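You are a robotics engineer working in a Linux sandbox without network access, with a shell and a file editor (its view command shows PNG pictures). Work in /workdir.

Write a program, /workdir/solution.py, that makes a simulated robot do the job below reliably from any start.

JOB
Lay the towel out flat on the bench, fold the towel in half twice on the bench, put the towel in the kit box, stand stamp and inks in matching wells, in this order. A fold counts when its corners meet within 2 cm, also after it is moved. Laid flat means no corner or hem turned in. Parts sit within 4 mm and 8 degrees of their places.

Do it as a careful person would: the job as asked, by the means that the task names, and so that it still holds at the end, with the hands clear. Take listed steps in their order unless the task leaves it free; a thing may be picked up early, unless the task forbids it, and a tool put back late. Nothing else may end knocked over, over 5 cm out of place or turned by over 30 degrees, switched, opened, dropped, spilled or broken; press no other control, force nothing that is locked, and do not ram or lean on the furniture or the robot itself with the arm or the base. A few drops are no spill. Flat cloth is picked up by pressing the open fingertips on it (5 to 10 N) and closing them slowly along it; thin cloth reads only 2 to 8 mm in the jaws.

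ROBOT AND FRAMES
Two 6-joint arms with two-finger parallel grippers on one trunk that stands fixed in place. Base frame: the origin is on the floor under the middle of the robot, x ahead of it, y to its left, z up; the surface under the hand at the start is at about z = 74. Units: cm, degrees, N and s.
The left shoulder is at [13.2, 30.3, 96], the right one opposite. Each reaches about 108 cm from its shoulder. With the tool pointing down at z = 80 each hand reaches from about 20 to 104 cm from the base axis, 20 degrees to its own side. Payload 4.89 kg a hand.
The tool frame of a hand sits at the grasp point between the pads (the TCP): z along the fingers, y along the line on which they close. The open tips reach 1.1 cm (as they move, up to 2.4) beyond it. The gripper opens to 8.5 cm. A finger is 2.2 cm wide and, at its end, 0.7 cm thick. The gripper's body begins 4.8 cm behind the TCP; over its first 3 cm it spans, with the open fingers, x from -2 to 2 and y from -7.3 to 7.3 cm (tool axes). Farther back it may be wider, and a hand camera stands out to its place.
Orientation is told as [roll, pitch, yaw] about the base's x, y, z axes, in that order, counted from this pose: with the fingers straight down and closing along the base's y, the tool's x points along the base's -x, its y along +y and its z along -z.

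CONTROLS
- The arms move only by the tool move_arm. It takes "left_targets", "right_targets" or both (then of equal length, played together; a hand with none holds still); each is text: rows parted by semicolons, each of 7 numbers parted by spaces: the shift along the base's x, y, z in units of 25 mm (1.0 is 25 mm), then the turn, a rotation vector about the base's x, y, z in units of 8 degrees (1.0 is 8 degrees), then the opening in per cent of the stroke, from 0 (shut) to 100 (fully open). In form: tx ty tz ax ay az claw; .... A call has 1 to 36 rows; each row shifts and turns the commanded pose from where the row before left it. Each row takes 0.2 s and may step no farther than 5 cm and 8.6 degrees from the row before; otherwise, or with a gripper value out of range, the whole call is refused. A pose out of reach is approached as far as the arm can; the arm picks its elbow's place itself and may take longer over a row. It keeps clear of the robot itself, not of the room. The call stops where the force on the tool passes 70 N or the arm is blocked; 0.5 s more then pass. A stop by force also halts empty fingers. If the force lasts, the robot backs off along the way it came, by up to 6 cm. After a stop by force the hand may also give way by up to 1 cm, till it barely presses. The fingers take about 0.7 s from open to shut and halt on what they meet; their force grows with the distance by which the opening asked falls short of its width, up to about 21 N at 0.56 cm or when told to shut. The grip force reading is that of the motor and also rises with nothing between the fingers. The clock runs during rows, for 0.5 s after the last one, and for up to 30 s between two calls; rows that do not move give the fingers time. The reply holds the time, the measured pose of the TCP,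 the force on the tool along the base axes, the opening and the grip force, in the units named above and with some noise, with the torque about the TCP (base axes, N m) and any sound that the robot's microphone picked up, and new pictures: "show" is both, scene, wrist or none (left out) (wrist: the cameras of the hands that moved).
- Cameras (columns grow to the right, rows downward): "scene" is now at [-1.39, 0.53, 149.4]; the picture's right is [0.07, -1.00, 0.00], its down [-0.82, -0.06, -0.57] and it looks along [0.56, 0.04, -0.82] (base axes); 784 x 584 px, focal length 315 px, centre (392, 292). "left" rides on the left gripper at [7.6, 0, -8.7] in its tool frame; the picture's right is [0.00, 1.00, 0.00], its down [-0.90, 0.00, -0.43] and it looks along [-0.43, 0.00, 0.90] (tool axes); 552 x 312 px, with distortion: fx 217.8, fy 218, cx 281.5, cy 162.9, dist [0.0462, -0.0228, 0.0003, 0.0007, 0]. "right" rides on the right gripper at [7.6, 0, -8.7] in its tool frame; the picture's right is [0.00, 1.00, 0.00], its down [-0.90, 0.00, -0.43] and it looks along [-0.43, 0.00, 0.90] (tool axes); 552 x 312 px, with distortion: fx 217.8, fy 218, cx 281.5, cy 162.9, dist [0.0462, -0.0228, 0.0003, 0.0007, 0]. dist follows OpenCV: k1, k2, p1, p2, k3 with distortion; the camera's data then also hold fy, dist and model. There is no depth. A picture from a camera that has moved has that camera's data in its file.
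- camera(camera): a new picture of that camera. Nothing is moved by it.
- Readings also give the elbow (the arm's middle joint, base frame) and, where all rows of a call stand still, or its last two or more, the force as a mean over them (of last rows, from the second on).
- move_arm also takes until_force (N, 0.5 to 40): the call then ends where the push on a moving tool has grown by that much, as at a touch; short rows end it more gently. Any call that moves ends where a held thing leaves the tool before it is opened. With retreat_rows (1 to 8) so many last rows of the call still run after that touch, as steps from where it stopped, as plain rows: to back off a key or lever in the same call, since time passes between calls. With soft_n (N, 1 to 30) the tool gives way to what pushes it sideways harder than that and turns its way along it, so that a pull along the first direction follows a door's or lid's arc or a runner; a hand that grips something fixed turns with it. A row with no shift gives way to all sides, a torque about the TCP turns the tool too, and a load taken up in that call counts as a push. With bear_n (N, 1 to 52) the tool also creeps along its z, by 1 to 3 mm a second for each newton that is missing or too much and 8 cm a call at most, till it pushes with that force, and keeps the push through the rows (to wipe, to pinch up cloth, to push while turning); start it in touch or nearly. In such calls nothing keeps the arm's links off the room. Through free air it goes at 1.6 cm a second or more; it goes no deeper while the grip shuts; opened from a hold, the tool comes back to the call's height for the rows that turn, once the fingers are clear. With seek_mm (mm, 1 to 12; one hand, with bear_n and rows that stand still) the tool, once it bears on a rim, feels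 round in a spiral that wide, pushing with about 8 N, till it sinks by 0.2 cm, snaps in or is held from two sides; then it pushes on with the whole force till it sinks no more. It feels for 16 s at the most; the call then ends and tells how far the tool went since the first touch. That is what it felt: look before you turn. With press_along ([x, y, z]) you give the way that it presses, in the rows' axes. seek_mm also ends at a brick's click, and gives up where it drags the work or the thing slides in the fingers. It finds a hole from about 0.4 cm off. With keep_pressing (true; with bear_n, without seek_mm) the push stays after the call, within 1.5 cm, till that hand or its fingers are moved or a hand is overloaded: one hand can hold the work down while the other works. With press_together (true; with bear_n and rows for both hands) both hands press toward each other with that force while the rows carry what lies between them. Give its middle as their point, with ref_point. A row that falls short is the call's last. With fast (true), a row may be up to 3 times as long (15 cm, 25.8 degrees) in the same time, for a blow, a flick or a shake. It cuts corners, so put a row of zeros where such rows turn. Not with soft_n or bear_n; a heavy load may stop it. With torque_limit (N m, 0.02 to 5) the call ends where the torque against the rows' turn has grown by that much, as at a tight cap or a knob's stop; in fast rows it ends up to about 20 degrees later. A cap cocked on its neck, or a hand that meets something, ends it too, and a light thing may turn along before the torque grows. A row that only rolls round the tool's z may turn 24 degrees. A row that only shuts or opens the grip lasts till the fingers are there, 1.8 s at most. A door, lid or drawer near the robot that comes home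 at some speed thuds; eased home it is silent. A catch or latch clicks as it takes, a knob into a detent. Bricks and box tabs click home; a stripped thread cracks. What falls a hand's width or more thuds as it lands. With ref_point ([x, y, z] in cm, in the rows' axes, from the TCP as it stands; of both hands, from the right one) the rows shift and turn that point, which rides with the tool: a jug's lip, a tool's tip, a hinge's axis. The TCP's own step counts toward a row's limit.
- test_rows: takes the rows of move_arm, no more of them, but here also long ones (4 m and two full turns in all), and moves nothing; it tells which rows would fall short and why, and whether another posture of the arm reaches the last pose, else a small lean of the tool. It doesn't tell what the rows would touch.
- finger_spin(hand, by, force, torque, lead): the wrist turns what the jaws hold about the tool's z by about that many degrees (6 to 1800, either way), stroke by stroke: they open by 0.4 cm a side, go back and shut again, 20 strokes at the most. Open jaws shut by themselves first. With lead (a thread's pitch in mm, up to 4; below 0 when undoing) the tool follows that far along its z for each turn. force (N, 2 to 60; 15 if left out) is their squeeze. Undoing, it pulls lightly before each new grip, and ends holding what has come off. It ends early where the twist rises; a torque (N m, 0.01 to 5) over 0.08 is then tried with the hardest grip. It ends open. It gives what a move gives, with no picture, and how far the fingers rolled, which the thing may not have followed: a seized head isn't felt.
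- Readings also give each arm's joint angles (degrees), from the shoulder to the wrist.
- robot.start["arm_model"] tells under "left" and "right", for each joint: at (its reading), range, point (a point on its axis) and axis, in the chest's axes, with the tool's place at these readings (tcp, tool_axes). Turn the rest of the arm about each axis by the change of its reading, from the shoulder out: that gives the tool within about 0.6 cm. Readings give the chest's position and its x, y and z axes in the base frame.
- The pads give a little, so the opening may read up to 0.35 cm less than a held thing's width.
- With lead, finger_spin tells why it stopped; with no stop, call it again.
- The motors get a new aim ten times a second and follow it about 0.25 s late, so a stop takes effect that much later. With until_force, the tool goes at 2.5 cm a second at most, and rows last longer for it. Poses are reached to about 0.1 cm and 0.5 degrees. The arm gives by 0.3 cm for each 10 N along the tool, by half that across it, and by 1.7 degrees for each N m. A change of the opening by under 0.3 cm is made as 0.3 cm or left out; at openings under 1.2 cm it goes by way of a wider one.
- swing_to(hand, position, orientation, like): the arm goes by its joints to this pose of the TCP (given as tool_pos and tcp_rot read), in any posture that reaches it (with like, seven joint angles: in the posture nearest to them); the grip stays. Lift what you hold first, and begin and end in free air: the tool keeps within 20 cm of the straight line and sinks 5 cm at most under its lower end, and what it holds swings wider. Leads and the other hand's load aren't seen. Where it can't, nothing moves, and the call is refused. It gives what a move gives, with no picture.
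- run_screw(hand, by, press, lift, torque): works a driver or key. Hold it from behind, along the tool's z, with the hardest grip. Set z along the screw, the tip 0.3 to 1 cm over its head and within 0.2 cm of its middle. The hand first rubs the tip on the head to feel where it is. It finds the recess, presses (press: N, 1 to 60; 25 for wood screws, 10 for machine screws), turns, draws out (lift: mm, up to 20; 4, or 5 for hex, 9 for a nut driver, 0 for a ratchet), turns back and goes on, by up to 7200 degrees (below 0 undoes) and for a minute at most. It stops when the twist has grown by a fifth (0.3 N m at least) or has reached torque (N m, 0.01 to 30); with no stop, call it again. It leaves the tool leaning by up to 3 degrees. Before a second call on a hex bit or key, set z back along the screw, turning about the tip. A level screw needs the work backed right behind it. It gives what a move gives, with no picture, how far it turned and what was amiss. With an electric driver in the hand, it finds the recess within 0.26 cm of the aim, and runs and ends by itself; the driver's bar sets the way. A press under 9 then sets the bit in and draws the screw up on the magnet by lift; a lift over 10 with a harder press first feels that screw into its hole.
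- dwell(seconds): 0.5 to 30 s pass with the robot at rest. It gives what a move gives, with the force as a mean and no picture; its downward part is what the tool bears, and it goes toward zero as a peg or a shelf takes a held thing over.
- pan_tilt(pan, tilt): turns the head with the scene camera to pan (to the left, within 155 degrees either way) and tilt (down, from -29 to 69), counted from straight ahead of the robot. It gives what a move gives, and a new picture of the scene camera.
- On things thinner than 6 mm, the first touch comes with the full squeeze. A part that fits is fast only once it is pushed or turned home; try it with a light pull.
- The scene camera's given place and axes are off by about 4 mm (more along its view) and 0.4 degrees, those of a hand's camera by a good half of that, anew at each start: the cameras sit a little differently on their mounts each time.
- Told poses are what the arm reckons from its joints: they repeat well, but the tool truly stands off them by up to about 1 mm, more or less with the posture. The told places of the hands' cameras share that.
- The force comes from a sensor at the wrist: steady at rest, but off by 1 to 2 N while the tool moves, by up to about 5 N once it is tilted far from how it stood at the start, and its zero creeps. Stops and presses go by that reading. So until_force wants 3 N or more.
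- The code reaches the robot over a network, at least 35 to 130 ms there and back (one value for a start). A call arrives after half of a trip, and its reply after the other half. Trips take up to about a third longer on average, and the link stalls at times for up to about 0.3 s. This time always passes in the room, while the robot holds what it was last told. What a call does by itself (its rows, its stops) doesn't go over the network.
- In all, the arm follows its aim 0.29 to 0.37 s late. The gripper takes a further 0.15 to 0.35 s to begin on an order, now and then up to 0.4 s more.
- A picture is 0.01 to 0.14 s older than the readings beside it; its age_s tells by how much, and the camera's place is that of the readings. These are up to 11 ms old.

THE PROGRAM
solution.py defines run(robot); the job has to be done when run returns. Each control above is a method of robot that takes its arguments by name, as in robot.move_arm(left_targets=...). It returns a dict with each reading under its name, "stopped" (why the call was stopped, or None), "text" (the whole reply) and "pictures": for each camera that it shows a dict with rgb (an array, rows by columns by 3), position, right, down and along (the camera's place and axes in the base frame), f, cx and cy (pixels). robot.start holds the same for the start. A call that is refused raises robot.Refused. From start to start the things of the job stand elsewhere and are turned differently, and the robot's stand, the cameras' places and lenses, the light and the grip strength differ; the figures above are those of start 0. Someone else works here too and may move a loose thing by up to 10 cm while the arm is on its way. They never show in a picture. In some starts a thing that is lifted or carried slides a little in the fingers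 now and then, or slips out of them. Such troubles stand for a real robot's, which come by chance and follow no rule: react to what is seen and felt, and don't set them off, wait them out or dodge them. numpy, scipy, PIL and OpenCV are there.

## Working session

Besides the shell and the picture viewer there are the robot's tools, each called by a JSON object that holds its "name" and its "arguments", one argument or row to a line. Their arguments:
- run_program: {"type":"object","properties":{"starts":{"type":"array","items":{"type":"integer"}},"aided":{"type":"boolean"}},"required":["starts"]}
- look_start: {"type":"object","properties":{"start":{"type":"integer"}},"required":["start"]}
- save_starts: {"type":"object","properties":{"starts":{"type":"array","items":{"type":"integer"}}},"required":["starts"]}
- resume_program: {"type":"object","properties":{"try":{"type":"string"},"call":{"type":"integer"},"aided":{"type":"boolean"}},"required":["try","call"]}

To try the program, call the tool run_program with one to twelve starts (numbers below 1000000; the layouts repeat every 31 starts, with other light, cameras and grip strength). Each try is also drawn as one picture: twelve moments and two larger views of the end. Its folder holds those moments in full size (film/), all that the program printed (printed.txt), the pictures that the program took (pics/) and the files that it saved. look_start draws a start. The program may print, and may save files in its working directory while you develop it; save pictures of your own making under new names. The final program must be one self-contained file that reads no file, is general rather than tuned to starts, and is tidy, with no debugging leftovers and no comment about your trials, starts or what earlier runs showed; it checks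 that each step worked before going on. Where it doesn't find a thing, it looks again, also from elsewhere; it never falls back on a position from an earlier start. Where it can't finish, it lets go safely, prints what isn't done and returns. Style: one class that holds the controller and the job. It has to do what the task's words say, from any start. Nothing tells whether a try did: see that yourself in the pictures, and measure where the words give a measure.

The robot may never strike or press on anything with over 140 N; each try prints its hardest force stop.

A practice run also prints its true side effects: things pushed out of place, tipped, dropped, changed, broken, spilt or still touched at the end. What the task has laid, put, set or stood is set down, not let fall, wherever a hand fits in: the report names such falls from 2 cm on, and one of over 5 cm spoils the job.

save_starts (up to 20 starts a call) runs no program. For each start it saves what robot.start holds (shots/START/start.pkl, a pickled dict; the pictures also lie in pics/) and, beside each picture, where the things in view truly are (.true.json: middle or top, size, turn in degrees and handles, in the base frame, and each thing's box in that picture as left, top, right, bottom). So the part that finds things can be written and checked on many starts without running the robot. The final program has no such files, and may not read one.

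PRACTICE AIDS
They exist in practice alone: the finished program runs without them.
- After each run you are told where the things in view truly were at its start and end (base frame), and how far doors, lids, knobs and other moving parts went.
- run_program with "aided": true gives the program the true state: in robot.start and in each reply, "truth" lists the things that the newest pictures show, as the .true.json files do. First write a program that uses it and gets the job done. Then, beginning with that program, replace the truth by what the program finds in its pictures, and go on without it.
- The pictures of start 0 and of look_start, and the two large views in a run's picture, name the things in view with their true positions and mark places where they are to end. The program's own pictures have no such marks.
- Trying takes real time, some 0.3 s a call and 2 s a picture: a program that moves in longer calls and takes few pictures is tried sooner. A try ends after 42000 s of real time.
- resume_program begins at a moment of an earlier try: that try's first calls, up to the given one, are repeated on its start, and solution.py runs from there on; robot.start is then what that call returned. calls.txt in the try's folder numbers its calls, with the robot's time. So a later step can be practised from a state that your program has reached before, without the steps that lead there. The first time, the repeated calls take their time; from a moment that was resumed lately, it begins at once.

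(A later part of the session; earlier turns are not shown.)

{"name": "run_program", "arguments": {
  "starts": [0,1,3,4,7,9,12,16,17,22,26,29],
  "aided": true
}}

```text
start 0: the program ran to its end; ended at 620 s after 296 calls; force stops 0; side effects: none; picture: runs/049_start0/film.png
truly, at the start (base frame, cm): towel middle [58.6, 82.1, 76.2], its own corners [[53.9, 94.4, 74.1], [63.9, 83.2, 74.1], [48.6, 74.0, 74.4], [61.6, 92.4, 74.1]], 18% lying open; bench top [67.3, 15.5, 74.0], turned -90.0 degrees; kit box top [43.8, 23.8, 74.5], turned -90.0 degrees; dot stamp middle [47.8, -0.6, 77.6], turned -175.0 degrees; red ink pot middle [54.4, -0.1, 76.9], turned -85.0 degrees; yellow ink pot middle [41.2, -1.1, 76.9], turned -85.0 degrees; green ink pot middle [34.6, -1.6, 76.9], turned -85.0 degrees; blue ink pot middle [60.9, 0.5, 76.9], turned -85.0 degrees; ink tray middle [47.8, -0.6, 74.5], turned -85.0 degrees; kit box middle [43.8, 20.5, 75.8], turned -90.0 degrees
truly, at the end (base frame, cm): towel middle [44.3, 24.1, 74.9], its own corners [[53.7, 32.8, 74.6], [56.2, 31.8, 76.2], [57.0, 32.0, 75.6], [53.9, 32.5, 74.6]], 27% lying open; bench top [67.3, 15.5, 74.0], turned -90.0 degrees; kit box top [43.8, 23.8, 74.5], turned -90.0 degrees; dot stamp middle [47.8, -0.6, 77.6], turned -175.0 degrees; red ink pot middle [54.4, -0.1, 76.9], turned -85.0 degrees; yellow ink pot middle [41.2, -1.1, 76.9], turned -85.0 degrees; green ink pot middle [34.6, -1.6, 76.9], turned -85.0 degrees; blue ink pot middle [60.4, 0.7, 76.9], turned -82.0 degrees; kit box middle [43.8, 20.5, 75.8], turned -90.0 degrees; yellow t-shirt middle [62.0, -42.5, 76.2], its own corners (two of the hem, then the upper outer ends) [[56.9, -44.8, 74.3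], [62.4, -41.9, 74.2], [65.2, -48.7, 74.1], [57.6, -31.0, 74.1]], the middle of its top edge [66.5, -39.0, 74.2], 22% lying open; ink tray middle [47.8, -0.6, 74.5], turned -85.0 degrees

start 1: the program ran to its end; ended at 649 s after 292 calls; force stops 0; side effects: none; picture: runs/049_start1/film.png
truly, at the start (base frame, cm): towel middle [75.6, 25.4, 76.8], its own corners [[71.7, 38.5, 74.1], [82.8, 27.7, 74.1], [62.9, 14.8, 74.1], [74.1, 34.4, 78.4]], 15% lying open; bench top [82.3, -29.5, 74.0], turned -90.0 degrees; kit box top [58.8, -21.2, 74.5], turned -90.0 degrees; dot stamp middle [59.9, -47.3, 77.6], turned -177.0 degrees; red ink pot middle [66.5, -47.0, 76.9], turned -87.0 degrees; yellow ink pot middle [53.4, -47.7, 76.9], turned -87.0 degrees; green ink pot middle [46.8, -48.0, 76.9], turned -87.0 degrees; blue ink pot middle [73.1, -46.6, 76.9], turned -87.0 degrees; ink tray middle [59.9, -47.3, 74.5], turned -87.0 degrees; kit box middle [58.8, -24.5, 75.8], turned -90.0 degrees
truly, at the end (base frame, cm): towel middle [60.1, -21.4, 75.0], its own corners [[71.4, -13.5, 74.6], [69.6, -14.7, 76.1], [72.5, -14.9, 76.2], [71.7, -13.6, 75.0]], 25% lying open; bench top [82.3, -29.5, 74.0], turned -90.0 degrees; kit box top [58.8, -21.2, 74.5], turned -90.0 degrees; dot stamp middle [59.9, -47.3, 77.6], turned -177.0 degrees; red ink pot middle [66.5, -47.0, 76.9], turned -87.0 degrees; yellow ink pot middle [53.4, -47.7, 76.9], turned -87.0 degrees; green ink pot middle [46.8, -48.0, 76.9], turned -87.0 degrees; blue ink pot middle [73.1, -46.6, 76.9], turned -87.0 degrees; kit box middle [58.8, -24.5, 75.8], turned -90.0 degrees; ink tray middle [59.9, -47.3, 74.5], turned -87.0 degrees

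start 3: the program ran to its end; ended at 492 s after 231 calls; force stops 0; side effects: none; picture: runs/049_start3/film.png
truly, at the start (base frame, cm): towel middle [79.0, 38.4, 76.7], its own corners [[74.9, 51.4, 74.1], [85.2, 40.2, 74.1], [67.4, 31.9, 74.1], [78.8, 51.9, 77.3]], 17% lying open; bench top [82.3, -19.5, 74.0], turned -90.0 degrees; kit box top [58.8, -11.2, 74.5], turned -90.0 degrees; dot stamp middle [59.2, -36.7, 77.8], turned 178.0 degrees; red ink pot middle [67.3, -35.8, 76.9], turned -55.0 degrees; yellow ink pot middle [53.2, -38.3, 76.9], turned -82.0 degrees; green ink pot middle [46.7, -39.2, 76.9], turned -82.0 degrees; blue ink pot middle [72.8, -35.6, 76.9], turned -82.0 degrees; ink tray middle [59.8, -37.4, 74.5], turned -82.0 degrees; kit box middle [58.8, -14.5, 75.8], turned -90.0 degrees
truly, at the end (base frame, cm): towel middle [62.4, -10.4, 75.6], its own corners [[77.1, -10.9, 74.8], [77.5, -13.9, 76.7], [71.0, -1.3, 74.8], [69.8, -1.9, 74.6]], 27% lying open; bench top [82.3, -19.5, 74.0], turned -90.0 degrees; kit box top [58.8, -11.2, 74.5], turned -90.0 degrees; dot stamp middle [59.2, -36.7, 77.8], turned 178.0 degrees; red ink pot middle [67.3, -35.8, 76.9], turned -55.0 degrees; yellow ink pot middle [53.2, -38.3, 76.9], turned -82.0 degrees; green ink pot middle [46.7, -39.2, 76.9], turned -82.0 degrees; blue ink pot middle [72.8, -35.6, 76.9], turned -82.0 degrees; kit box middle [58.8, -14.5, 75.8], turned -90.0 degrees; ink tray middle [59.8, -37.4, 74.5], turned -82.0 degrees

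start 4: the program ran to its end; ended at 630 s after 263 calls; force stops 0; side effects: none; picture: runs/049_start4/film.png
truly, at the start (base frame, cm): towel middle [75.1, 41.6, 76.3], its own corners [[68.3, 52.7, 74.1], [80.9, 44.3, 74.1], [68.9, 32.4, 74.1], [69.4, 52.3, 74.3]], 17% lying open; bench top [87.3, -14.5, 74.0], turned -90.0 degrees; kit box top [63.8, -6.2, 74.5], turned -90.0 degrees; dot stamp middle [68.7, -31.5, 77.6], turned -172.0 degrees; red ink pot middle [75.2, -30.6, 76.9], turned -82.0 degrees; yellow ink pot middle [62.2, -32.4, 76.9], turned -82.0 degrees; green ink pot middle [55.6, -33.3, 76.9], turned -82.0 degrees; blue ink pot middle [81.8, -29.7, 76.9], turned -82.0 degrees; ink tray middle [68.7, -31.5, 74.5], turned -82.0 degrees; kit box middle [63.8, -9.5, 75.8], turned -90.0 degrees
truly, at the end (base frame, cm): towel middle [64.4, -6.1, 75.1], its own corners [[75.8, -1.0, 74.8], [75.7, 2.8, 75.0], [75.4, 3.7, 74.7], [75.9, 0.8, 74.6]], 26% lying open; bench top [87.3, -14.5, 74.0], turned -90.0 degrees; kit box top [63.8, -6.2, 74.5], turned -90.0 degrees; dot stamp middle [68.7, -31.5, 77.6], turned -172.0 degrees; red ink pot middle [75.2, -30.6, 76.9], turned -82.0 degrees; yellow ink pot middle [62.2, -32.4, 76.9], turned -82.0 degrees; green ink pot middle [55.6, -33.3, 76.9], turned -82.0 degrees; blue ink pot middle [81.8, -29.7, 76.9], turned -82.0 degrees; kit box middle [63.8, -9.5, 75.8], turned -90.0 degrees; ink tray middle [68.7, -31.5, 74.5], turned -82.0 degrees

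start 7: the program ran to its end; ended at 452 s after 200 calls; force stops 0; side effects: none; picture: runs/049_start7/film.png
truly, at the start (base frame, cm): towel middle [60.6, 33.3, 76.6], its own corners [[58.7, 46.6, 74.1], [66.7, 32.7, 74.1], [50.8, 26.0, 74.1], [65.0, 42.7, 76.1]], 16% lying open; bench top [77.3, -24.5, 74.0], turned -90.0 degrees; kit box top [53.8, -16.2, 74.5], turned -90.0 degrees; dot stamp middle [56.8, -43.5, 77.6], turned -176.0 degrees; red ink pot middle [63.4, -43.1, 76.9], turned -86.0 degrees; yellow ink pot middle [50.3, -44.0, 76.9], turned -86.0 degrees; green ink pot middle [43.7, -44.4, 76.9], turned -86.0 degrees; blue ink pot middle [70.0, -42.6, 76.9], turned -86.0 degrees; ink tray middle [56.8, -43.5, 74.5], turned -86.0 degrees; kit box middle [53.8, -19.5, 75.8], turned -90.0 degrees; yellow t-shirt middle [72.0, -82.5, 76.2], its own corners (two of the hem, then the upper outer ends) [[67.0, -84.8, 74.3], [72.4, -81.9, 74.2], [75.3, -88.7, 74.1], [67.6, -71.0, 74.1]], the middle of its top edge [76.6, -79.0, 74.2], 22% lying open
truly, at the end (base frame, cm): towel middle [61.5, 26.7, 74.8], its own corners [[67.2, 14.6, 74.1], [67.1, 16.7, 75.1], [65.8, 36.7, 74.8], [67.8, 16.7, 74.1]], 27% lying open; bench top [77.3, -24.5, 74.0], turned -90.0 degrees; kit box top [53.8, -16.2, 74.5], turned -90.0 degrees; dot stamp middle [56.8, -43.5, 77.6], turned -176.0 degrees; red ink pot middle [63.4, -43.1, 76.9], turned -86.0 degrees; yellow ink pot middle [50.3, -44.0, 76.9], turned -86.0 degrees; green ink pot middle [43.7, -44.4, 76.9], turned -86.0 degrees; blue ink pot middle [70.0, -42.6, 76.9], turned -86.0 degrees; kit box middle [53.8, -19.5, 75.8], turned -90.0 degrees; ink tray middle [56.8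, -43.5, 74.5], turned -86.0 degrees

start 9: the program ran to its end; ended at 457 s after 220 calls; force stops 0; side effects: none; picture: runs/049_start9/film.png
truly, at the start (base frame, cm): towel middle [85.5, 32.2, 76.3], its own corners [[83.5, 45.6, 74.1], [91.1, 31.8, 74.1], [71.7, 26.9, 74.1], [89.0, 45.1, 74.7]], 20% lying open; bench top [92.3, -29.5, 74.0], turned -90.0 degrees; kit box top [68.8, -21.2, 74.5], turned -90.0 degrees; dot stamp middle [72.2, -46.4, 77.6], turned -174.0 degrees; red ink pot middle [78.7, -45.6, 76.9], turned -84.0 degrees; yellow ink pot middle [65.6, -47.1, 76.9], turned -84.0 degrees; green ink pot middle [59.1, -47.8, 76.9], turned -84.0 degrees; blue ink pot middle [85.3, -44.9, 76.9], turned -84.0 degrees; kit box middle [68.8, -24.5, 75.8], turned -90.0 degrees; ink tray middle [72.2, -46.4, 74.5], turned -84.0 degrees
truly, at the end (base frame, cm): towel middle [98.6, -18.2, 74.7], its own corners [[101.6, -8.6, 74.1], [107.7, -5.4, 74.1], [108.2, -5.4, 76.0], [100.4, -8.4, 74.1]], 27% lying open; bench top [92.3, -29.5, 74.0], turned -90.0 degrees; kit box top [68.8, -21.2, 74.5], turned -90.0 degrees; green ink pot middle [59.1, -47.8, 76.9], turned -84.0 degrees; blue ink pot middle [85.3, -44.9, 76.9], turned -84.0 degrees; kit box middle [68.8, -24.5, 75.8], turned -90.0 degrees

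start 12: the program ran to its end; ended at 520 s after 264 calls; force stops 0; side effects: none; picture: runs/049_start12/film.png
truly, at the start (base frame, cm): towel middle [57.1, 67.9, 76.3], its own corners [[51.2, 80.2, 74.1], [62.8, 69.7, 74.1], [49.2, 58.2, 74.5], [58.3, 79.4, 75.4]], 19% lying open; bench top [62.3, 10.5, 74.0], turned -90.0 degrees; kit box top [38.8, 18.8, 74.5], turned -90.0 degrees; dot stamp middle [40.7, -8.0, 77.6], turned -177.0 degrees; red ink pot middle [47.3, -7.6, 76.9], turned -87.0 degrees; yellow ink pot middle [34.1, -8.3, 76.9], turned -87.0 degrees; green ink pot middle [27.5, -8.6, 76.9], turned -87.0 degrees; blue ink pot middle [53.9, -7.3, 76.9], turned -87.0 degrees; kit box middle [38.8, 15.5, 75.8], turned -90.0 degrees; ink tray middle [40.7, -8.0, 74.5], turned -87.0 degrees
truly, at the end (base frame, cm): towel middle [38.5, 18.9, 75.1], its own corners [[49.3, 26.9, 74.6], [48.5, 18.8, 74.9], [49.6, 27.7, 75.2], [49.8, 26.2, 74.6]], 25% lying open; bench top [62.3, 10.5, 74.0], turned -90.0 degrees; kit box top [37.4, 19.0, 74.5], turned -89.0 degrees; dot stamp middle [40.7, -8.0, 77.6], turned -177.0 degrees; red ink pot middle [47.3, -7.6, 76.9], turned -87.0 degrees; yellow ink pot middle [34.1, -8.3, 76.9], turned -87.0 degrees; green ink pot middle [27.5, -8.6, 76.9], turned -87.0 degrees; blue ink pot middle [53.9, -7.3, 76.9], turned -87.0 degrees; kit box middle [37.5, 15.7, 75.8], turned -89.0 degrees; yellow t-shirt middle [57.0, -47.5, 76.2], its own corners (two of the hem, then the upper outer ends) [[51.9, -49.8, 74.3], [57.4, -46.9, 74.2], [60.2, -53.7, 74.1], [52.6, -36.0, 74.1]], the middle of its top edge [61.5, -44.0, 74.2], 22% lying open; ink tray middle [40.7, -8.0, 74.5], turned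 -87.0 degrees

start 16: the program ran to its end; ended at 558 s after 277 calls; force stops 0; side effects: none; picture: runs/049_start16/film.png
truly, at the start (base frame, cm): towel middle [68.4, 85.1, 77.0], its own corners [[62.0, 96.3, 74.1], [74.4, 87.3, 74.1], [59.4, 74.8, 74.1], [69.8, 95.5, 79.1]], 14% lying open; bench top [72.3, 20.5, 74.0], turned -90.0 degrees; kit box top [48.8, 28.8, 74.5], turned -90.0 degrees; dot stamp middle [53.6, 0.7, 77.6], turned 176.0 degrees; red ink pot middle [60.2, 0.2, 76.9], turned -94.0 degrees; yellow ink pot middle [47.0, 1.2, 76.9], turned -94.0 degrees; green ink pot middle [40.4, 1.6, 76.9], turned -94.0 degrees; blue ink pot middle [66.8, -0.2, 76.9], turned -94.0 degrees; ink tray middle [53.6, 0.7, 74.5], turned -94.0 degrees; kit box middle [48.8, 25.5, 75.8], turned -90.0 degrees
truly, at the end (base frame, cm): towel middle [89.1, 5.3, 74.3], its own corners [[106.2, -18.1, 74.1], [102.6, 16.4, 75.1], [72.1, 27.7, 77.2], [73.0, -15.5, 74.8]], 85% lying open; bench top [72.3, 20.5, 74.0], turned -90.0 degrees; kit box top [48.8, 28.8, 74.5], turned -90.0 degrees; dot stamp middle [53.6, 0.7, 77.6], turned 176.0 degrees; red ink pot middle [60.2, 0.3, 76.9], turned -94.0 degrees; yellow ink pot middle [47.0, 1.2, 76.9], turned -94.0 degrees; green ink pot middle [40.4, 1.6, 76.9], turned -94.0 degrees; blue ink pot middle [66.7, -0.2, 76.9], turned -94.0 degrees; yellow t-shirt middle [67.0, -37.5, 76.2], its own corners (two of the hem, then the upper outer ends) [[61.9, -39.8, 74.3], [67.4, -36.9, 74.2], [70.2, -43.7, 74.1], [62.6, -26.0, 74.1]], the middle of its top edge [71.5, -34.0, 74.2], 22% lying open; kit box middle [48.8, 25.5, 75.8], turned -90.0 degrees; ink tray middle [53.6, 0.7, 74.5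], turned -94.0 degrees
EXC <run_path>.Late

start 17: the program ran to its end; ended at 527 s after 240 calls; force stops 1, the hardest at 71 N; side effects: none; picture: runs/049_start17/film.png
truly, at the start (base frame, cm): towel middle [94.3, 36.6, 76.5], its own corners [[89.0, 48.9, 74.2], [100.1, 38.1, 74.1], [84.3, 32.8, 74.1], [95.1, 47.9, 77.5]], 19% lying open; bench top [102.3, -19.5, 74.0], turned -90.0 degrees; kit box top [78.8, -11.2, 74.5], turned -90.0 degrees; dot stamp middle [82.3, -36.9, 77.6], turned 173.0 degrees; red ink pot middle [88.9, -37.7, 76.9], turned -97.0 degrees; yellow ink pot middle [75.8, -36.0, 76.9], turned -97.0 degrees; green ink pot middle [69.3, -35.2, 76.9], turned -97.0 degrees; blue ink pot middle [95.2, -37.4, 76.9], turned -163.0 degrees; ink tray middle [82.3, -36.9, 74.5], turned -97.0 degrees; kit box middle [78.8, -14.5, 75.8], turned -90.0 degrees
truly, at the end (base frame, cm): towel middle [82.7, 29.9, 74.2], its own corners [[67.4, 52.0, 74.2], [65.5, 7.7, 74.5], [98.1, 6.7, 75.5], [99.7, 52.2, 75.0]], 96% lying open; bench top [102.3, -19.5, 74.0], turned -90.0 degrees; kit box top [77.1, -11.0, 74.5], turned -86.0 degrees; kit box middle [77.4, -14.3, 75.8], turned -86.0 degrees
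EXC <run_path>.Late

start 22: the program ran to its end; ended at 592 s after 289 calls; force stops 0; side effects: none; picture: runs/049_start22/film.png
truly, at the start (base frame, cm): towel middle [74.1, 66.5, 76.9], its own corners [[65.5, 76.5, 74.1], [79.3, 69.9, 74.2], [66.8, 53.8, 74.1], [70.6, 76.8, 79.0]], 16% lying open; bench top [77.3, 10.5, 74.0], turned -90.0 degrees; kit box top [53.8, 18.8, 74.5], turned -90.0 degrees; dot stamp middle [54.7, -8.7, 77.6], turned 175.0 degrees; red ink pot middle [61.3, -9.2, 76.9], turned -95.0 degrees; yellow ink pot middle [48.2, -8.1, 76.9], turned -95.0 degrees; green ink pot middle [41.6, -7.6, 76.9], turned -95.0 degrees; blue ink pot middle [66.9, -8.7, 76.9], turned -12.0 degrees; ink tray middle [54.7, -8.7, 74.5], turned -95.0 degrees; kit box middle [53.8, 15.5, 75.8], turned -90.0 degrees
truly, at the end (base frame, cm): towel middle [54.9, 19.4, 74.9], its own corners [[65.7, 28.2, 76.5], [64.4, 28.2, 74.6], [64.4, 28.4, 74.9], [66.6, 27.0, 76.5]], 26% lying open; bench top [77.3, 10.5, 74.0], turned -90.0 degrees; kit box top [53.8, 18.8, 74.5], turned -90.0 degrees; dot stamp middle [54.7, -8.7, 77.6], turned 175.0 degrees; red ink pot middle [61.3, -9.2, 76.9], turned -95.0 degrees; yellow ink pot middle [48.2, -8.1, 76.9], turned -95.0 degrees; green ink pot middle [41.6, -7.6, 76.9], turned -95.0 degrees; blue ink pot middle [66.9, -8.7, 76.9], turned -12.0 degrees; kit box middle [53.8, 15.5, 75.8], turned -90.0 degrees; yellow t-shirt middle [72.0, -47.5, 76.2], its own corners (two of the hem, then the upper outer ends) [[66.9, -49.8, 74.3], [72.4, -46.9, 74.2], [75.2, -53.7, 74.1], [67.6, -36.0, 74.1]], the middle of its top edge [76.5, -44.0, 74.2], 22% lying open; ink tray middle [54.7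, -8.7, 74.5], turned -95.0 degrees

start 26: the program ran to its end; ended at 520 s after 234 calls; force stops 0; side effects: none; picture: runs/049_start26/film.png
truly, at the start (base frame, cm): towel middle [58.1, 37.4, 76.6], its own corners [[52.1, 49.3, 74.1], [64.3, 38.7, 74.1], [48.5, 27.5, 74.1], [56.6, 47.9, 75.9]], 17% lying open; bench top [72.3, -19.5, 74.0], turned -90.0 degrees; kit box top [48.8, -11.2, 74.5], turned -90.0 degrees; dot stamp middle [50.6, -39.1, 77.6], turned 180.0 degrees; red ink pot middle [57.2, -39.1, 76.9], turned -90.0 degrees; yellow ink pot middle [43.7, -40.0, 76.9], turned 153.0 degrees; green ink pot middle [37.4, -39.0, 76.9], turned -90.0 degrees; blue ink pot middle [63.8, -39.1, 76.9], turned -90.0 degrees; ink tray middle [50.6, -39.1, 74.5], turned -90.0 degrees; kit box middle [48.8, -14.5, 75.8], turned -90.0 degrees; yellow t-shirt middle [67.0, -77.5, 76.2], its own corners (two of the hem, then the upper outer ends) [[61.9, -79.8, 74.3], [67.4, -76.9, 74.2], [70.2, -83.7, 74.1], [62.6, -66.0, 74.1]], the middle of its top edge [71.5, -74.0, 74.2], 22% lying open
truly, at the end (base frame, cm): towel middle [64.9, 23.8, 74.6], its own corners [[75.2, 51.5, 75.0], [63.6, 8.8, 76.8], [47.3, 13.2, 74.1], [89.6, 23.8, 74.1]], 56% lying open; bench top [72.3, -19.5, 74.0], turned -90.0 degrees; kit box top [48.8, -11.2, 74.5], turned -90.0 degrees; dot stamp middle [50.6, -39.1, 77.6], turned 180.0 degrees; red ink pot middle [57.2, -39.1, 76.9], turned -90.0 degrees; yellow ink pot middle [43.7, -40.0, 76.9], turned 153.0 degrees; green ink pot middle [37.4, -39.0, 76.9], turned -90.0 degrees; blue ink pot middle [63.8, -39.1, 76.9], turned -90.0 degrees; kit box middle [48.8, -14.5, 75.8], turned -90.0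 degrees
EXC <run_path>.Late

start 29: the program ran to its end; ended at 561 s after 275 calls; force stops 0; side effects: none; picture: runs/049_start29/film.png
truly, at the start (base frame, cm): towel middle [75.5, 8.5, 76.5], its own corners [[66.1, 18.9, 74.1], [80.6, 13.0, 74.1], [66.6, -3.4, 74.1], [73.0, 19.3, 76.6]], 18% lying open; bench top [87.3, -54.5, 74.0], turned -90.0 degrees; kit box top [63.8, -46.2, 74.5], turned -90.0 degrees; dot stamp middle [68.6, -71.1, 77.6], turned -175.0 degrees; red ink pot middle [76.4, -71.1, 76.9], turned -84.0 degrees; yellow ink pot middle [62.0, -71.6, 76.9], turned -85.0 degrees; green ink pot middle [55.4, -72.2, 76.9], turned -85.0 degrees; blue ink pot middle [81.7, -70.1, 76.9], turned -85.0 degrees; kit box middle [63.8, -49.5, 75.8], turned -90.0 degrees; ink tray middle [68.6, -71.1, 74.5], turned -85.0 degrees
truly, at the end (base frame, cm): towel middle [72.2, -5.1, 74.1], its own corners [[88.6, -29.0, 74.4], [88.5, 18.0, 74.1], [55.8, 16.4, 75.8], [55.4, -26.7, 75.1]], 98% lying open; kit box top [64.0, -46.8, 74.5], turned -91.0 degrees; kit box middle [63.9, -50.1, 75.8], turned -91.0 degrees
EXC <run_path>.Late
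```

```bash
cd /workdir && python3 tmp/gh.py 049 | sed -E 's/edge[0-9.]+ //g; s/JUT([0-9]+)[^ ]*/J\1/g; s/(f2.cl|f1.br|bx.pin)[^ ]* //g'; python3 tmp/fl.py 049 | cut -c1-300
```

```text
0: FLAT t401,s1.2,W7.0,b2.2 f1.rel@218:1.3,0.7 f2.see@229:0.7,0.6 f2.see@240:0.6,0.6 J99 w1.08 f2.hold@257:0.7,1.9/4.8 f2.rel@262:0.7,6.0/6.0 bx.see@266:0.7,6.0/6.0 bx.see@275:0.7,5.8/5.8 bx.see@296:0.4,1.0/3.5 BOXED 296 620
1: FLAT t466,s3.0,W7.0,b3.2 f1.rel@227:0.4,1.5 f2.see@239:0.4,2.1 J90 w0.27 f2.hold@256:0.5,2.8/3.7 f2.rel@261:0.5,2.8/3.5 bx.see@265:0.5,2.8/3.5 bx.see@274:0.5,2.8/3.4 bx.see@292:0.5,2.9/2.9 BOXED 292 649
3: FLAT t239,s1.2,W8.3,b3.2 ERR 103 the towel's corners are out of reach FLAT t292,s3.0,W8.3,b2.2 f1.rel@160:1.4,1.3 f2.see@172:1.2,1.3 J89 w0.28 f2.hold@189:1.1,0.6/5.7 f2.rel@194:1.1,0.9/5.1 bx.see@198:1.1,0.9/5.1 bx.see@207:1.1,1.0/4.9 bx.see@227:11.6,14.3/14.4 ERR 227 the towel's corners don't meet
4: FLAT t435,s3.0,W8.3,b2.2 f1.rel@197:1.9,1.6 f2.see@209:1.6,1.7 J93 w0.28 f2.hold@226:1.6,1.5/6.3 f2.rel@231:1.6,1.6/6.1 bx.see@235:1.6,1.6/6.1 bx.see@243:1.6,1.4/5.9 bx.see@263:1.8,1.0/4.7 BOXED 263 630
7: FLAT t314,s1.2,W7.0,b2.2 f1.rel@154:2.9,4.7 f2.see@168:2.2,4.8 J84 w0.2 f2.hold@185:2.2,19.9/22.1 f2.rel@190:2.2,20.0/22.2 bx.see@196:2.2,20.0/22.2 ERR 196 the towel's corners don't meet
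9: FLAT t292,s3.0,W7.0,b3.2 f1.rel@143:33.7,32.0 f1.rel@167:1.5,2.4 f2.see@179:1.3,1.3 J91 w0.39 f2.hold@196:1.3,6.1/6.1 f2.rel@201:1.3,2.4/8.7 bx.see@205:1.3,2.4/8.7 bx.see@216:1.2,2.0/8.6 ERR 216 the towel's corners don't meet
12: FLAT t324,s1.2,W8.3,b3.2 f1.rel@187:0.3,1.9 f2.see@199:0.4,1.1 f2.see@209:0.4,1.1 J91 w0.27 f2.hold@226:0.4,10.5/11.1 f2.rel@231:0.4,10.6/10.8 bx.see@235:0.4,10.6/10.8 bx.see@243:0.4,10.1/10.2 bx.see@264:0.9,9.0/9.0 BOXED 264 520
16: FLAT t176,s3.0,W8.3,b2.2 f1.rel@106:33.3,33.0 f1.rel@130:1.1,1.3 f2.see@141:1.0,1.0 f2.see@152:1.0,1.1 J101 w1.09 f2.hold@169:25.6,1.2/25.6 f2.rel@174:25.6,1.2/25.6 bx.see@180:25.6,1.2/25.6 ERR 180 the towel's corners don't meet
17:
22: FLAT t369,s3.0,W7.0,b3.2 f1.rel@207:2.0,1.8 f2.see@218:2.1,2.5 f2.see@229:2.2,2.5 J97 w0.36 f2.hold@246:4.9,2.4/5.3 f2.rel@251:3.7,2.4/4.8 bx.see@257:3.7,2.4/4.8 bx.see@265:3.3,2.3/4.9 bx.see@285:1.5,0.4/3.1 ERR 285 the towel hangs over the wall of the box
26: FLAT t183,s1.2,W8.3,b3.2 f1.rel@113:0.4,2.0 f2.see@127:0.8,2.3 J69 w0.22 f2.hold@144:0.8,16.1/22.5 f2.rel@149:0.8,16.6/22.5 bx.see@155:0.8,16.6/22.5 bx.see@164:0.9,16.7/22.5 bx.see@184:4.9,22.5/22.5 ERR 184 the towel's corners don't meet
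29: FLAT t168,s3.0,W8.3,b2.2 f1.rel@110:0.4,1.6 f2.see@117:0.4,1.6 f2.see@127:0.5,1.7 J91 w0.36 f2.hold@144:4.8,1.7/5.2 f2.rel@149:4.0,1.7/4.9 ERR 150 a hand did not get to its place
0 20 T 40 x 38 x 38 Sf 55 T dx 3 dx 3 dx 15 T 34 Sn 70 Sf 100(1.4) 100(1.3) 99(1.8) i 100(0.7) 99(1.0) i 99(0.6) 99(1.0) FLAT@401 ||
1 15 T 36 Sn 57 x 17 T 31 T 47 Sn 85 Sf 87 Sf 99(1.8) 98(2.2) i i 100(1.2) i 100(1.2) FLAT@466 ||
3 19 T 40 Sn 56 Sf 98(1.4) 96(1.2) i i i 98(0.6) 98(0.6) FLAT@239 || 98(0.7) 98(0.7) sl 98(0.8) 97(0.6) FLAT@292 ||
4 18 T 33 x 33 Sf 55 Sf 24 T 40 Sf 73 Sf 98(1.2) 98(1.2) 97(1.5) i 98(1.0) 97(1.1) i 99(0.7) 97(1.2) FLAT@435 ||
7 17 T 50 Sf 92(2.9) Sf 94(2.0) Sf 96(1.5) sl 100(1.4) 99(1.4) i i 99(1.8) FLAT@315 ||
9 22 T dx 38 Sf 58 54 49 Sn 59 Sf 101(0.6) 101(0.7) 100(0.6) FLAT@292 ||
12 20 T 41 Sn 44 Sf 60 56 Sf 98(1.3) 98(1.3) 97(1.7) i 99(0.7) 99(1.3) i 99(0.6) 99(0.7) FLAT@324 ||
16 14 T 38 Sf 60 Sf 99(1.3) 99(1.9) i 99(0.5) FLAT@176 || 29 13 T 31 Sf 49 Sf 55 Sf
17 21 T 41 x 54 Sf 96(1.0) 95(1.4) i i 98(1.2) 97(1.2) i 98(1.3) 97(1.7) 98(1.2) 98(1.9) 90(2.9) Sf 88 Sf 91(3.1) 82 T 35 Sn
22 17 T 32 Sn 57 Sf 95(2.0) sl 97(1.6) 98(1.8) 97(2.0) i i 99(2.0) 98(1.9) i 97(2.0) 88 Sf 99(1.8) 98(2.2) i 97(1.6) 97(1.8) FLAT@369 ||
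26 19 T 39 Sn 58 Sf 99(2.2) 100(0.6) 99(0.6) FLAT@183 || 33 15 T 44 Sf
29 19 T 33 Sn 72 Sf 100(0.8) 99(1.4) i 99(0.7) FLAT@169 || 26 T 30 Sf 75 70 Sf 81 72 Sf
```

```bash
cd /workdir && cp -r src tmp/src_049 2>/dev/null; ls runs | tail -30; wc -l src/*; cat src/00_head.py
```

```text
045_start3
045_start4
045_start7
045_start9
046_start0
046_start1
046_start12
046_start16
046_start17
046_start22
046_start26
046_start29
046_start3
046_start4
046_start7
046_start9
047_start12
048_start12
049_start0
049_start1
049_start12
049_start16
049_start17
049_start22
049_start26
049_start29
049_start3
049_start4
049_start7
049_start9
   142 src/00_head.py
   297 src/10_arm.py
   165 src/20_see.py
   224 src/30_survey.py
   193 src/40_towel_see.py
   435 src/50_towel_hold.py
   112 src/55_smooth.py
    49 src/57_shove.py
   197 src/60_fold.py
    90 src/65_box.py
   190 src/70_parts.py
  2094 total
"""Lay a towel flat, fold it twice, put it in the kit box, then seat the stamp and the inks.

Units are cm, degrees and N, in the base frame.  A hand's pose is six numbers: the point where
its shut fingertips meet, its yaw, and its lean (a level vector toward which the fingers point,
as long as the angle by which they leave the vertical).
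"""
from itertools import combinations, permutations, product
from types import SimpleNamespace

import cv2
import numpy as np
from scipy import ndimage
from scipy.spatial.transform import Rotation

HANDS = ("left", "right")
SIDE = {"left": 1.0, "right": -1.0}
OTHER = {"left": "right", "right": "left"}
NEAR, FAR = -1, 1               # the towel's two long sides, and the ways toward them

BENCH_Z = 74.0
STROKE = 8.5                    # widest opening of the jaws
TIP = 2.4                       # from the TCP to the shut fingertips
CAMERA_MOUNT = (-7.6, 0.0, 8.7 + TIP)   # a hand's camera, from its fingertips
FINGERTIP_HALVES = (0.9, 0.5)   # of the end face of the shut fingers
WRIST_RANGE = 168.0
MAX_LEAN = 42.0                 # at the bench; with more, the forearm comes down on things
ARM_GAP = 2.5                   # least room between the two arms
ROOM = (15.0, 135.0, -105.0, 115.0)     # x and y bounds of the bench map
WOOD = np.array([1.17, 1.0, 0.815])     # the bench's colour in a balanced picture
WOOD_WARMTH = 0.35

TOWEL_LONG, TOWEL_SHORT = 47.3, 34.4
TOWEL_AREA = TOWEL_LONG * TOWEL_SHORT
TOWEL_DIAGONAL = float(np.hypot(TOWEL_LONG, TOWEL_SHORT))
PAD_LONG, PAD_SHORT = TOWEL_LONG / 2, TOWEL_SHORT / 2      # the towel, folded twice
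LAYER = 0.1                     # thickness of the cloth under a fingertip
FIRM = 0.135                    # jaws narrower than this hold cloth by its very edge
DOUBLED = 0.225                 # jaws wider than this hold more than one layer
OUTLINE_STEP = 0.2
RIM = np.array([(a, b) for a in np.linspace(-0.5, 0.5, 11) for b in np.linspace(-0.5, 0.5, 9)
                if 0.5 in (abs(a), abs(b))])        # points round a unit square
BITES = (2.6, 3.0, 3.8, 4.8)    # how much of a corner a pinch takes in, try after try
TRAIL_WIDTHS = (7, 10, 13, 14, 14, 12, 10, 8, 6)    # room beside a trailed towel, tail to head
FLING = ((-24, 0), (-16, 0), (-8, 0), (0, 0), (0, -2), (-7, -9), (-14, -17), (-17, -20))    # ahead, up
HOVER = 0.12                    # of a smoothing finger above the cloth
FOLD_RISE = ((0.38, 9.0), (0.26, 15.5), (0.40, 14.5))   # share of the way, and height
FOLD_TOP = ((0.56, 12.5),)
FOLD_FALL = ((0.68, 11.0), (0.78, 9.3), (0.93, 4.8), (0.98, 1.8), (1.0, 1.2))
FOLD_SLANT = 52.0               # between a laid corner and the way of the fold
INSET = 2.15                    # of a pinch from both edges at a corner
TOW_POINT = PAD_LONG - 7.5      # from the middle of the once folded towel
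TOW_BAR = 27.0                  # from there back to the point that the towel swivels about
CLASP_DEPTH, CLASP_WING = 2.5, 5.5      # of the fingertips from the towel's end and from its hems
CLASP_OPENING = 7.0
CREASE_BITES = (2.0, 2.8, 3.6)

WELL_PITCH, STAMP_PITCH = 5.4, 5.8
WELL_Z = BENCH_Z + 2.3          # top of the insert that holds the wells
RING_RADIUS = 2.47
CAP_RADIUS = 1.8
POT_HEIGHT = 4.9
STAMP_SIDE, BLOCK_HEIGHT, STAMP_HEIGHT = 3.8, 2.7, 6.3
KNOB_RADIUS = 1.28
TRAY_Z = BENCH_Z + 0.5          # floor of the tray, and of the box
BOX_HALF, BOX_DEPTH = 14.5, 3.1
BAY_HALVES = np.array([13.8, 10.5])     # of the box's compartment for the towel
INKS = ("red", "yellow", "green", "blue")
PART_HEIGHT = {"stamp": STAMP_HEIGHT, **dict.fromkeys(INKS, POT_HEIGHT)}
GRIP_HEIGHT = {"stamp": BLOCK_HEIGHT, **dict.fromkeys(INKS, 2.4)}    # fingertips above a part's foot


class KitJob:
    """Controls the two arms and carries out the job."""

    def __init__(self, robot):
        self.robot = robot
        self.state = dict(robot.start)
        self.opening = {hand: self.state[hand + "_grip_width"] for hand in HANDS}
        self.arms = {hand: self.measure_arm(robot.start["arm_model"][hand]) for hand in HANDS}
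        self.mount_error = {"left": np.zeros(3), "right": np.zeros(3), "scene": np.zeros(3)}
        self.wood_seen = {camera: [] for camera in self.mount_error}
        self.bench = None
        self.box = None
        self.parts = {}
        self.done = []
        self.site = None
        self.towel_near = None
        self.misses = []
        self.laid = []

    # ------------------------------------------------------------------ small geometry

    @staticmethod
    def changed(record, **fields):
        return SimpleNamespace(**{**vars(record), **fields})

    @staticmethod
    def unit(vector):
        vector = np.asarray(vector, float)
        return vector / np.maximum(np.linalg.norm(vector, axis=-1, keepdims=True), 1e-9)

    @staticmethod
    def heading(vector):
        return float(np.degrees(np.arctan2(vector[1], vector[0])))

    @staticmethod
    def toward(degrees):
        return np.array([np.cos(np.radians(degrees)), np.sin(np.radians(degrees))])

    @staticmethod
    def leftward(vector):
        return np.array([-vector[1], vector[0]])

    @staticmethod
    def wrap(degrees, period=360.0):
        return (degrees + period / 2) % period - period / 2

    @staticmethod
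    def gap(a, b):
        return float(np.linalg.norm(np.asarray(a)[:2] - np.asarray(b)[:2]))

    @staticmethod
    def at(point, z, yaw, lean=(0.0, 0.0)):
        return np.array([point[0], point[1], z, yaw, lean[0], lean[1]], float)

    @staticmethod
    def shifted(pose, by=(0.0, 0.0), z=None):
        pose = np.array(pose, float)
        pose[:2] += by
        if z is not None:
            pose[2] = z
        return pose

    @staticmethod
    def raised(pose, by):
        return pose + [0, 0, by, 0, 0, 0]

    def arc(self, first, last, profile):
        """Poses between two others, each given by its share of the way and its height."""
        return [self.shifted(first + share * (last - first), z=BENCH_Z + height)
                for share, height in profile]
```

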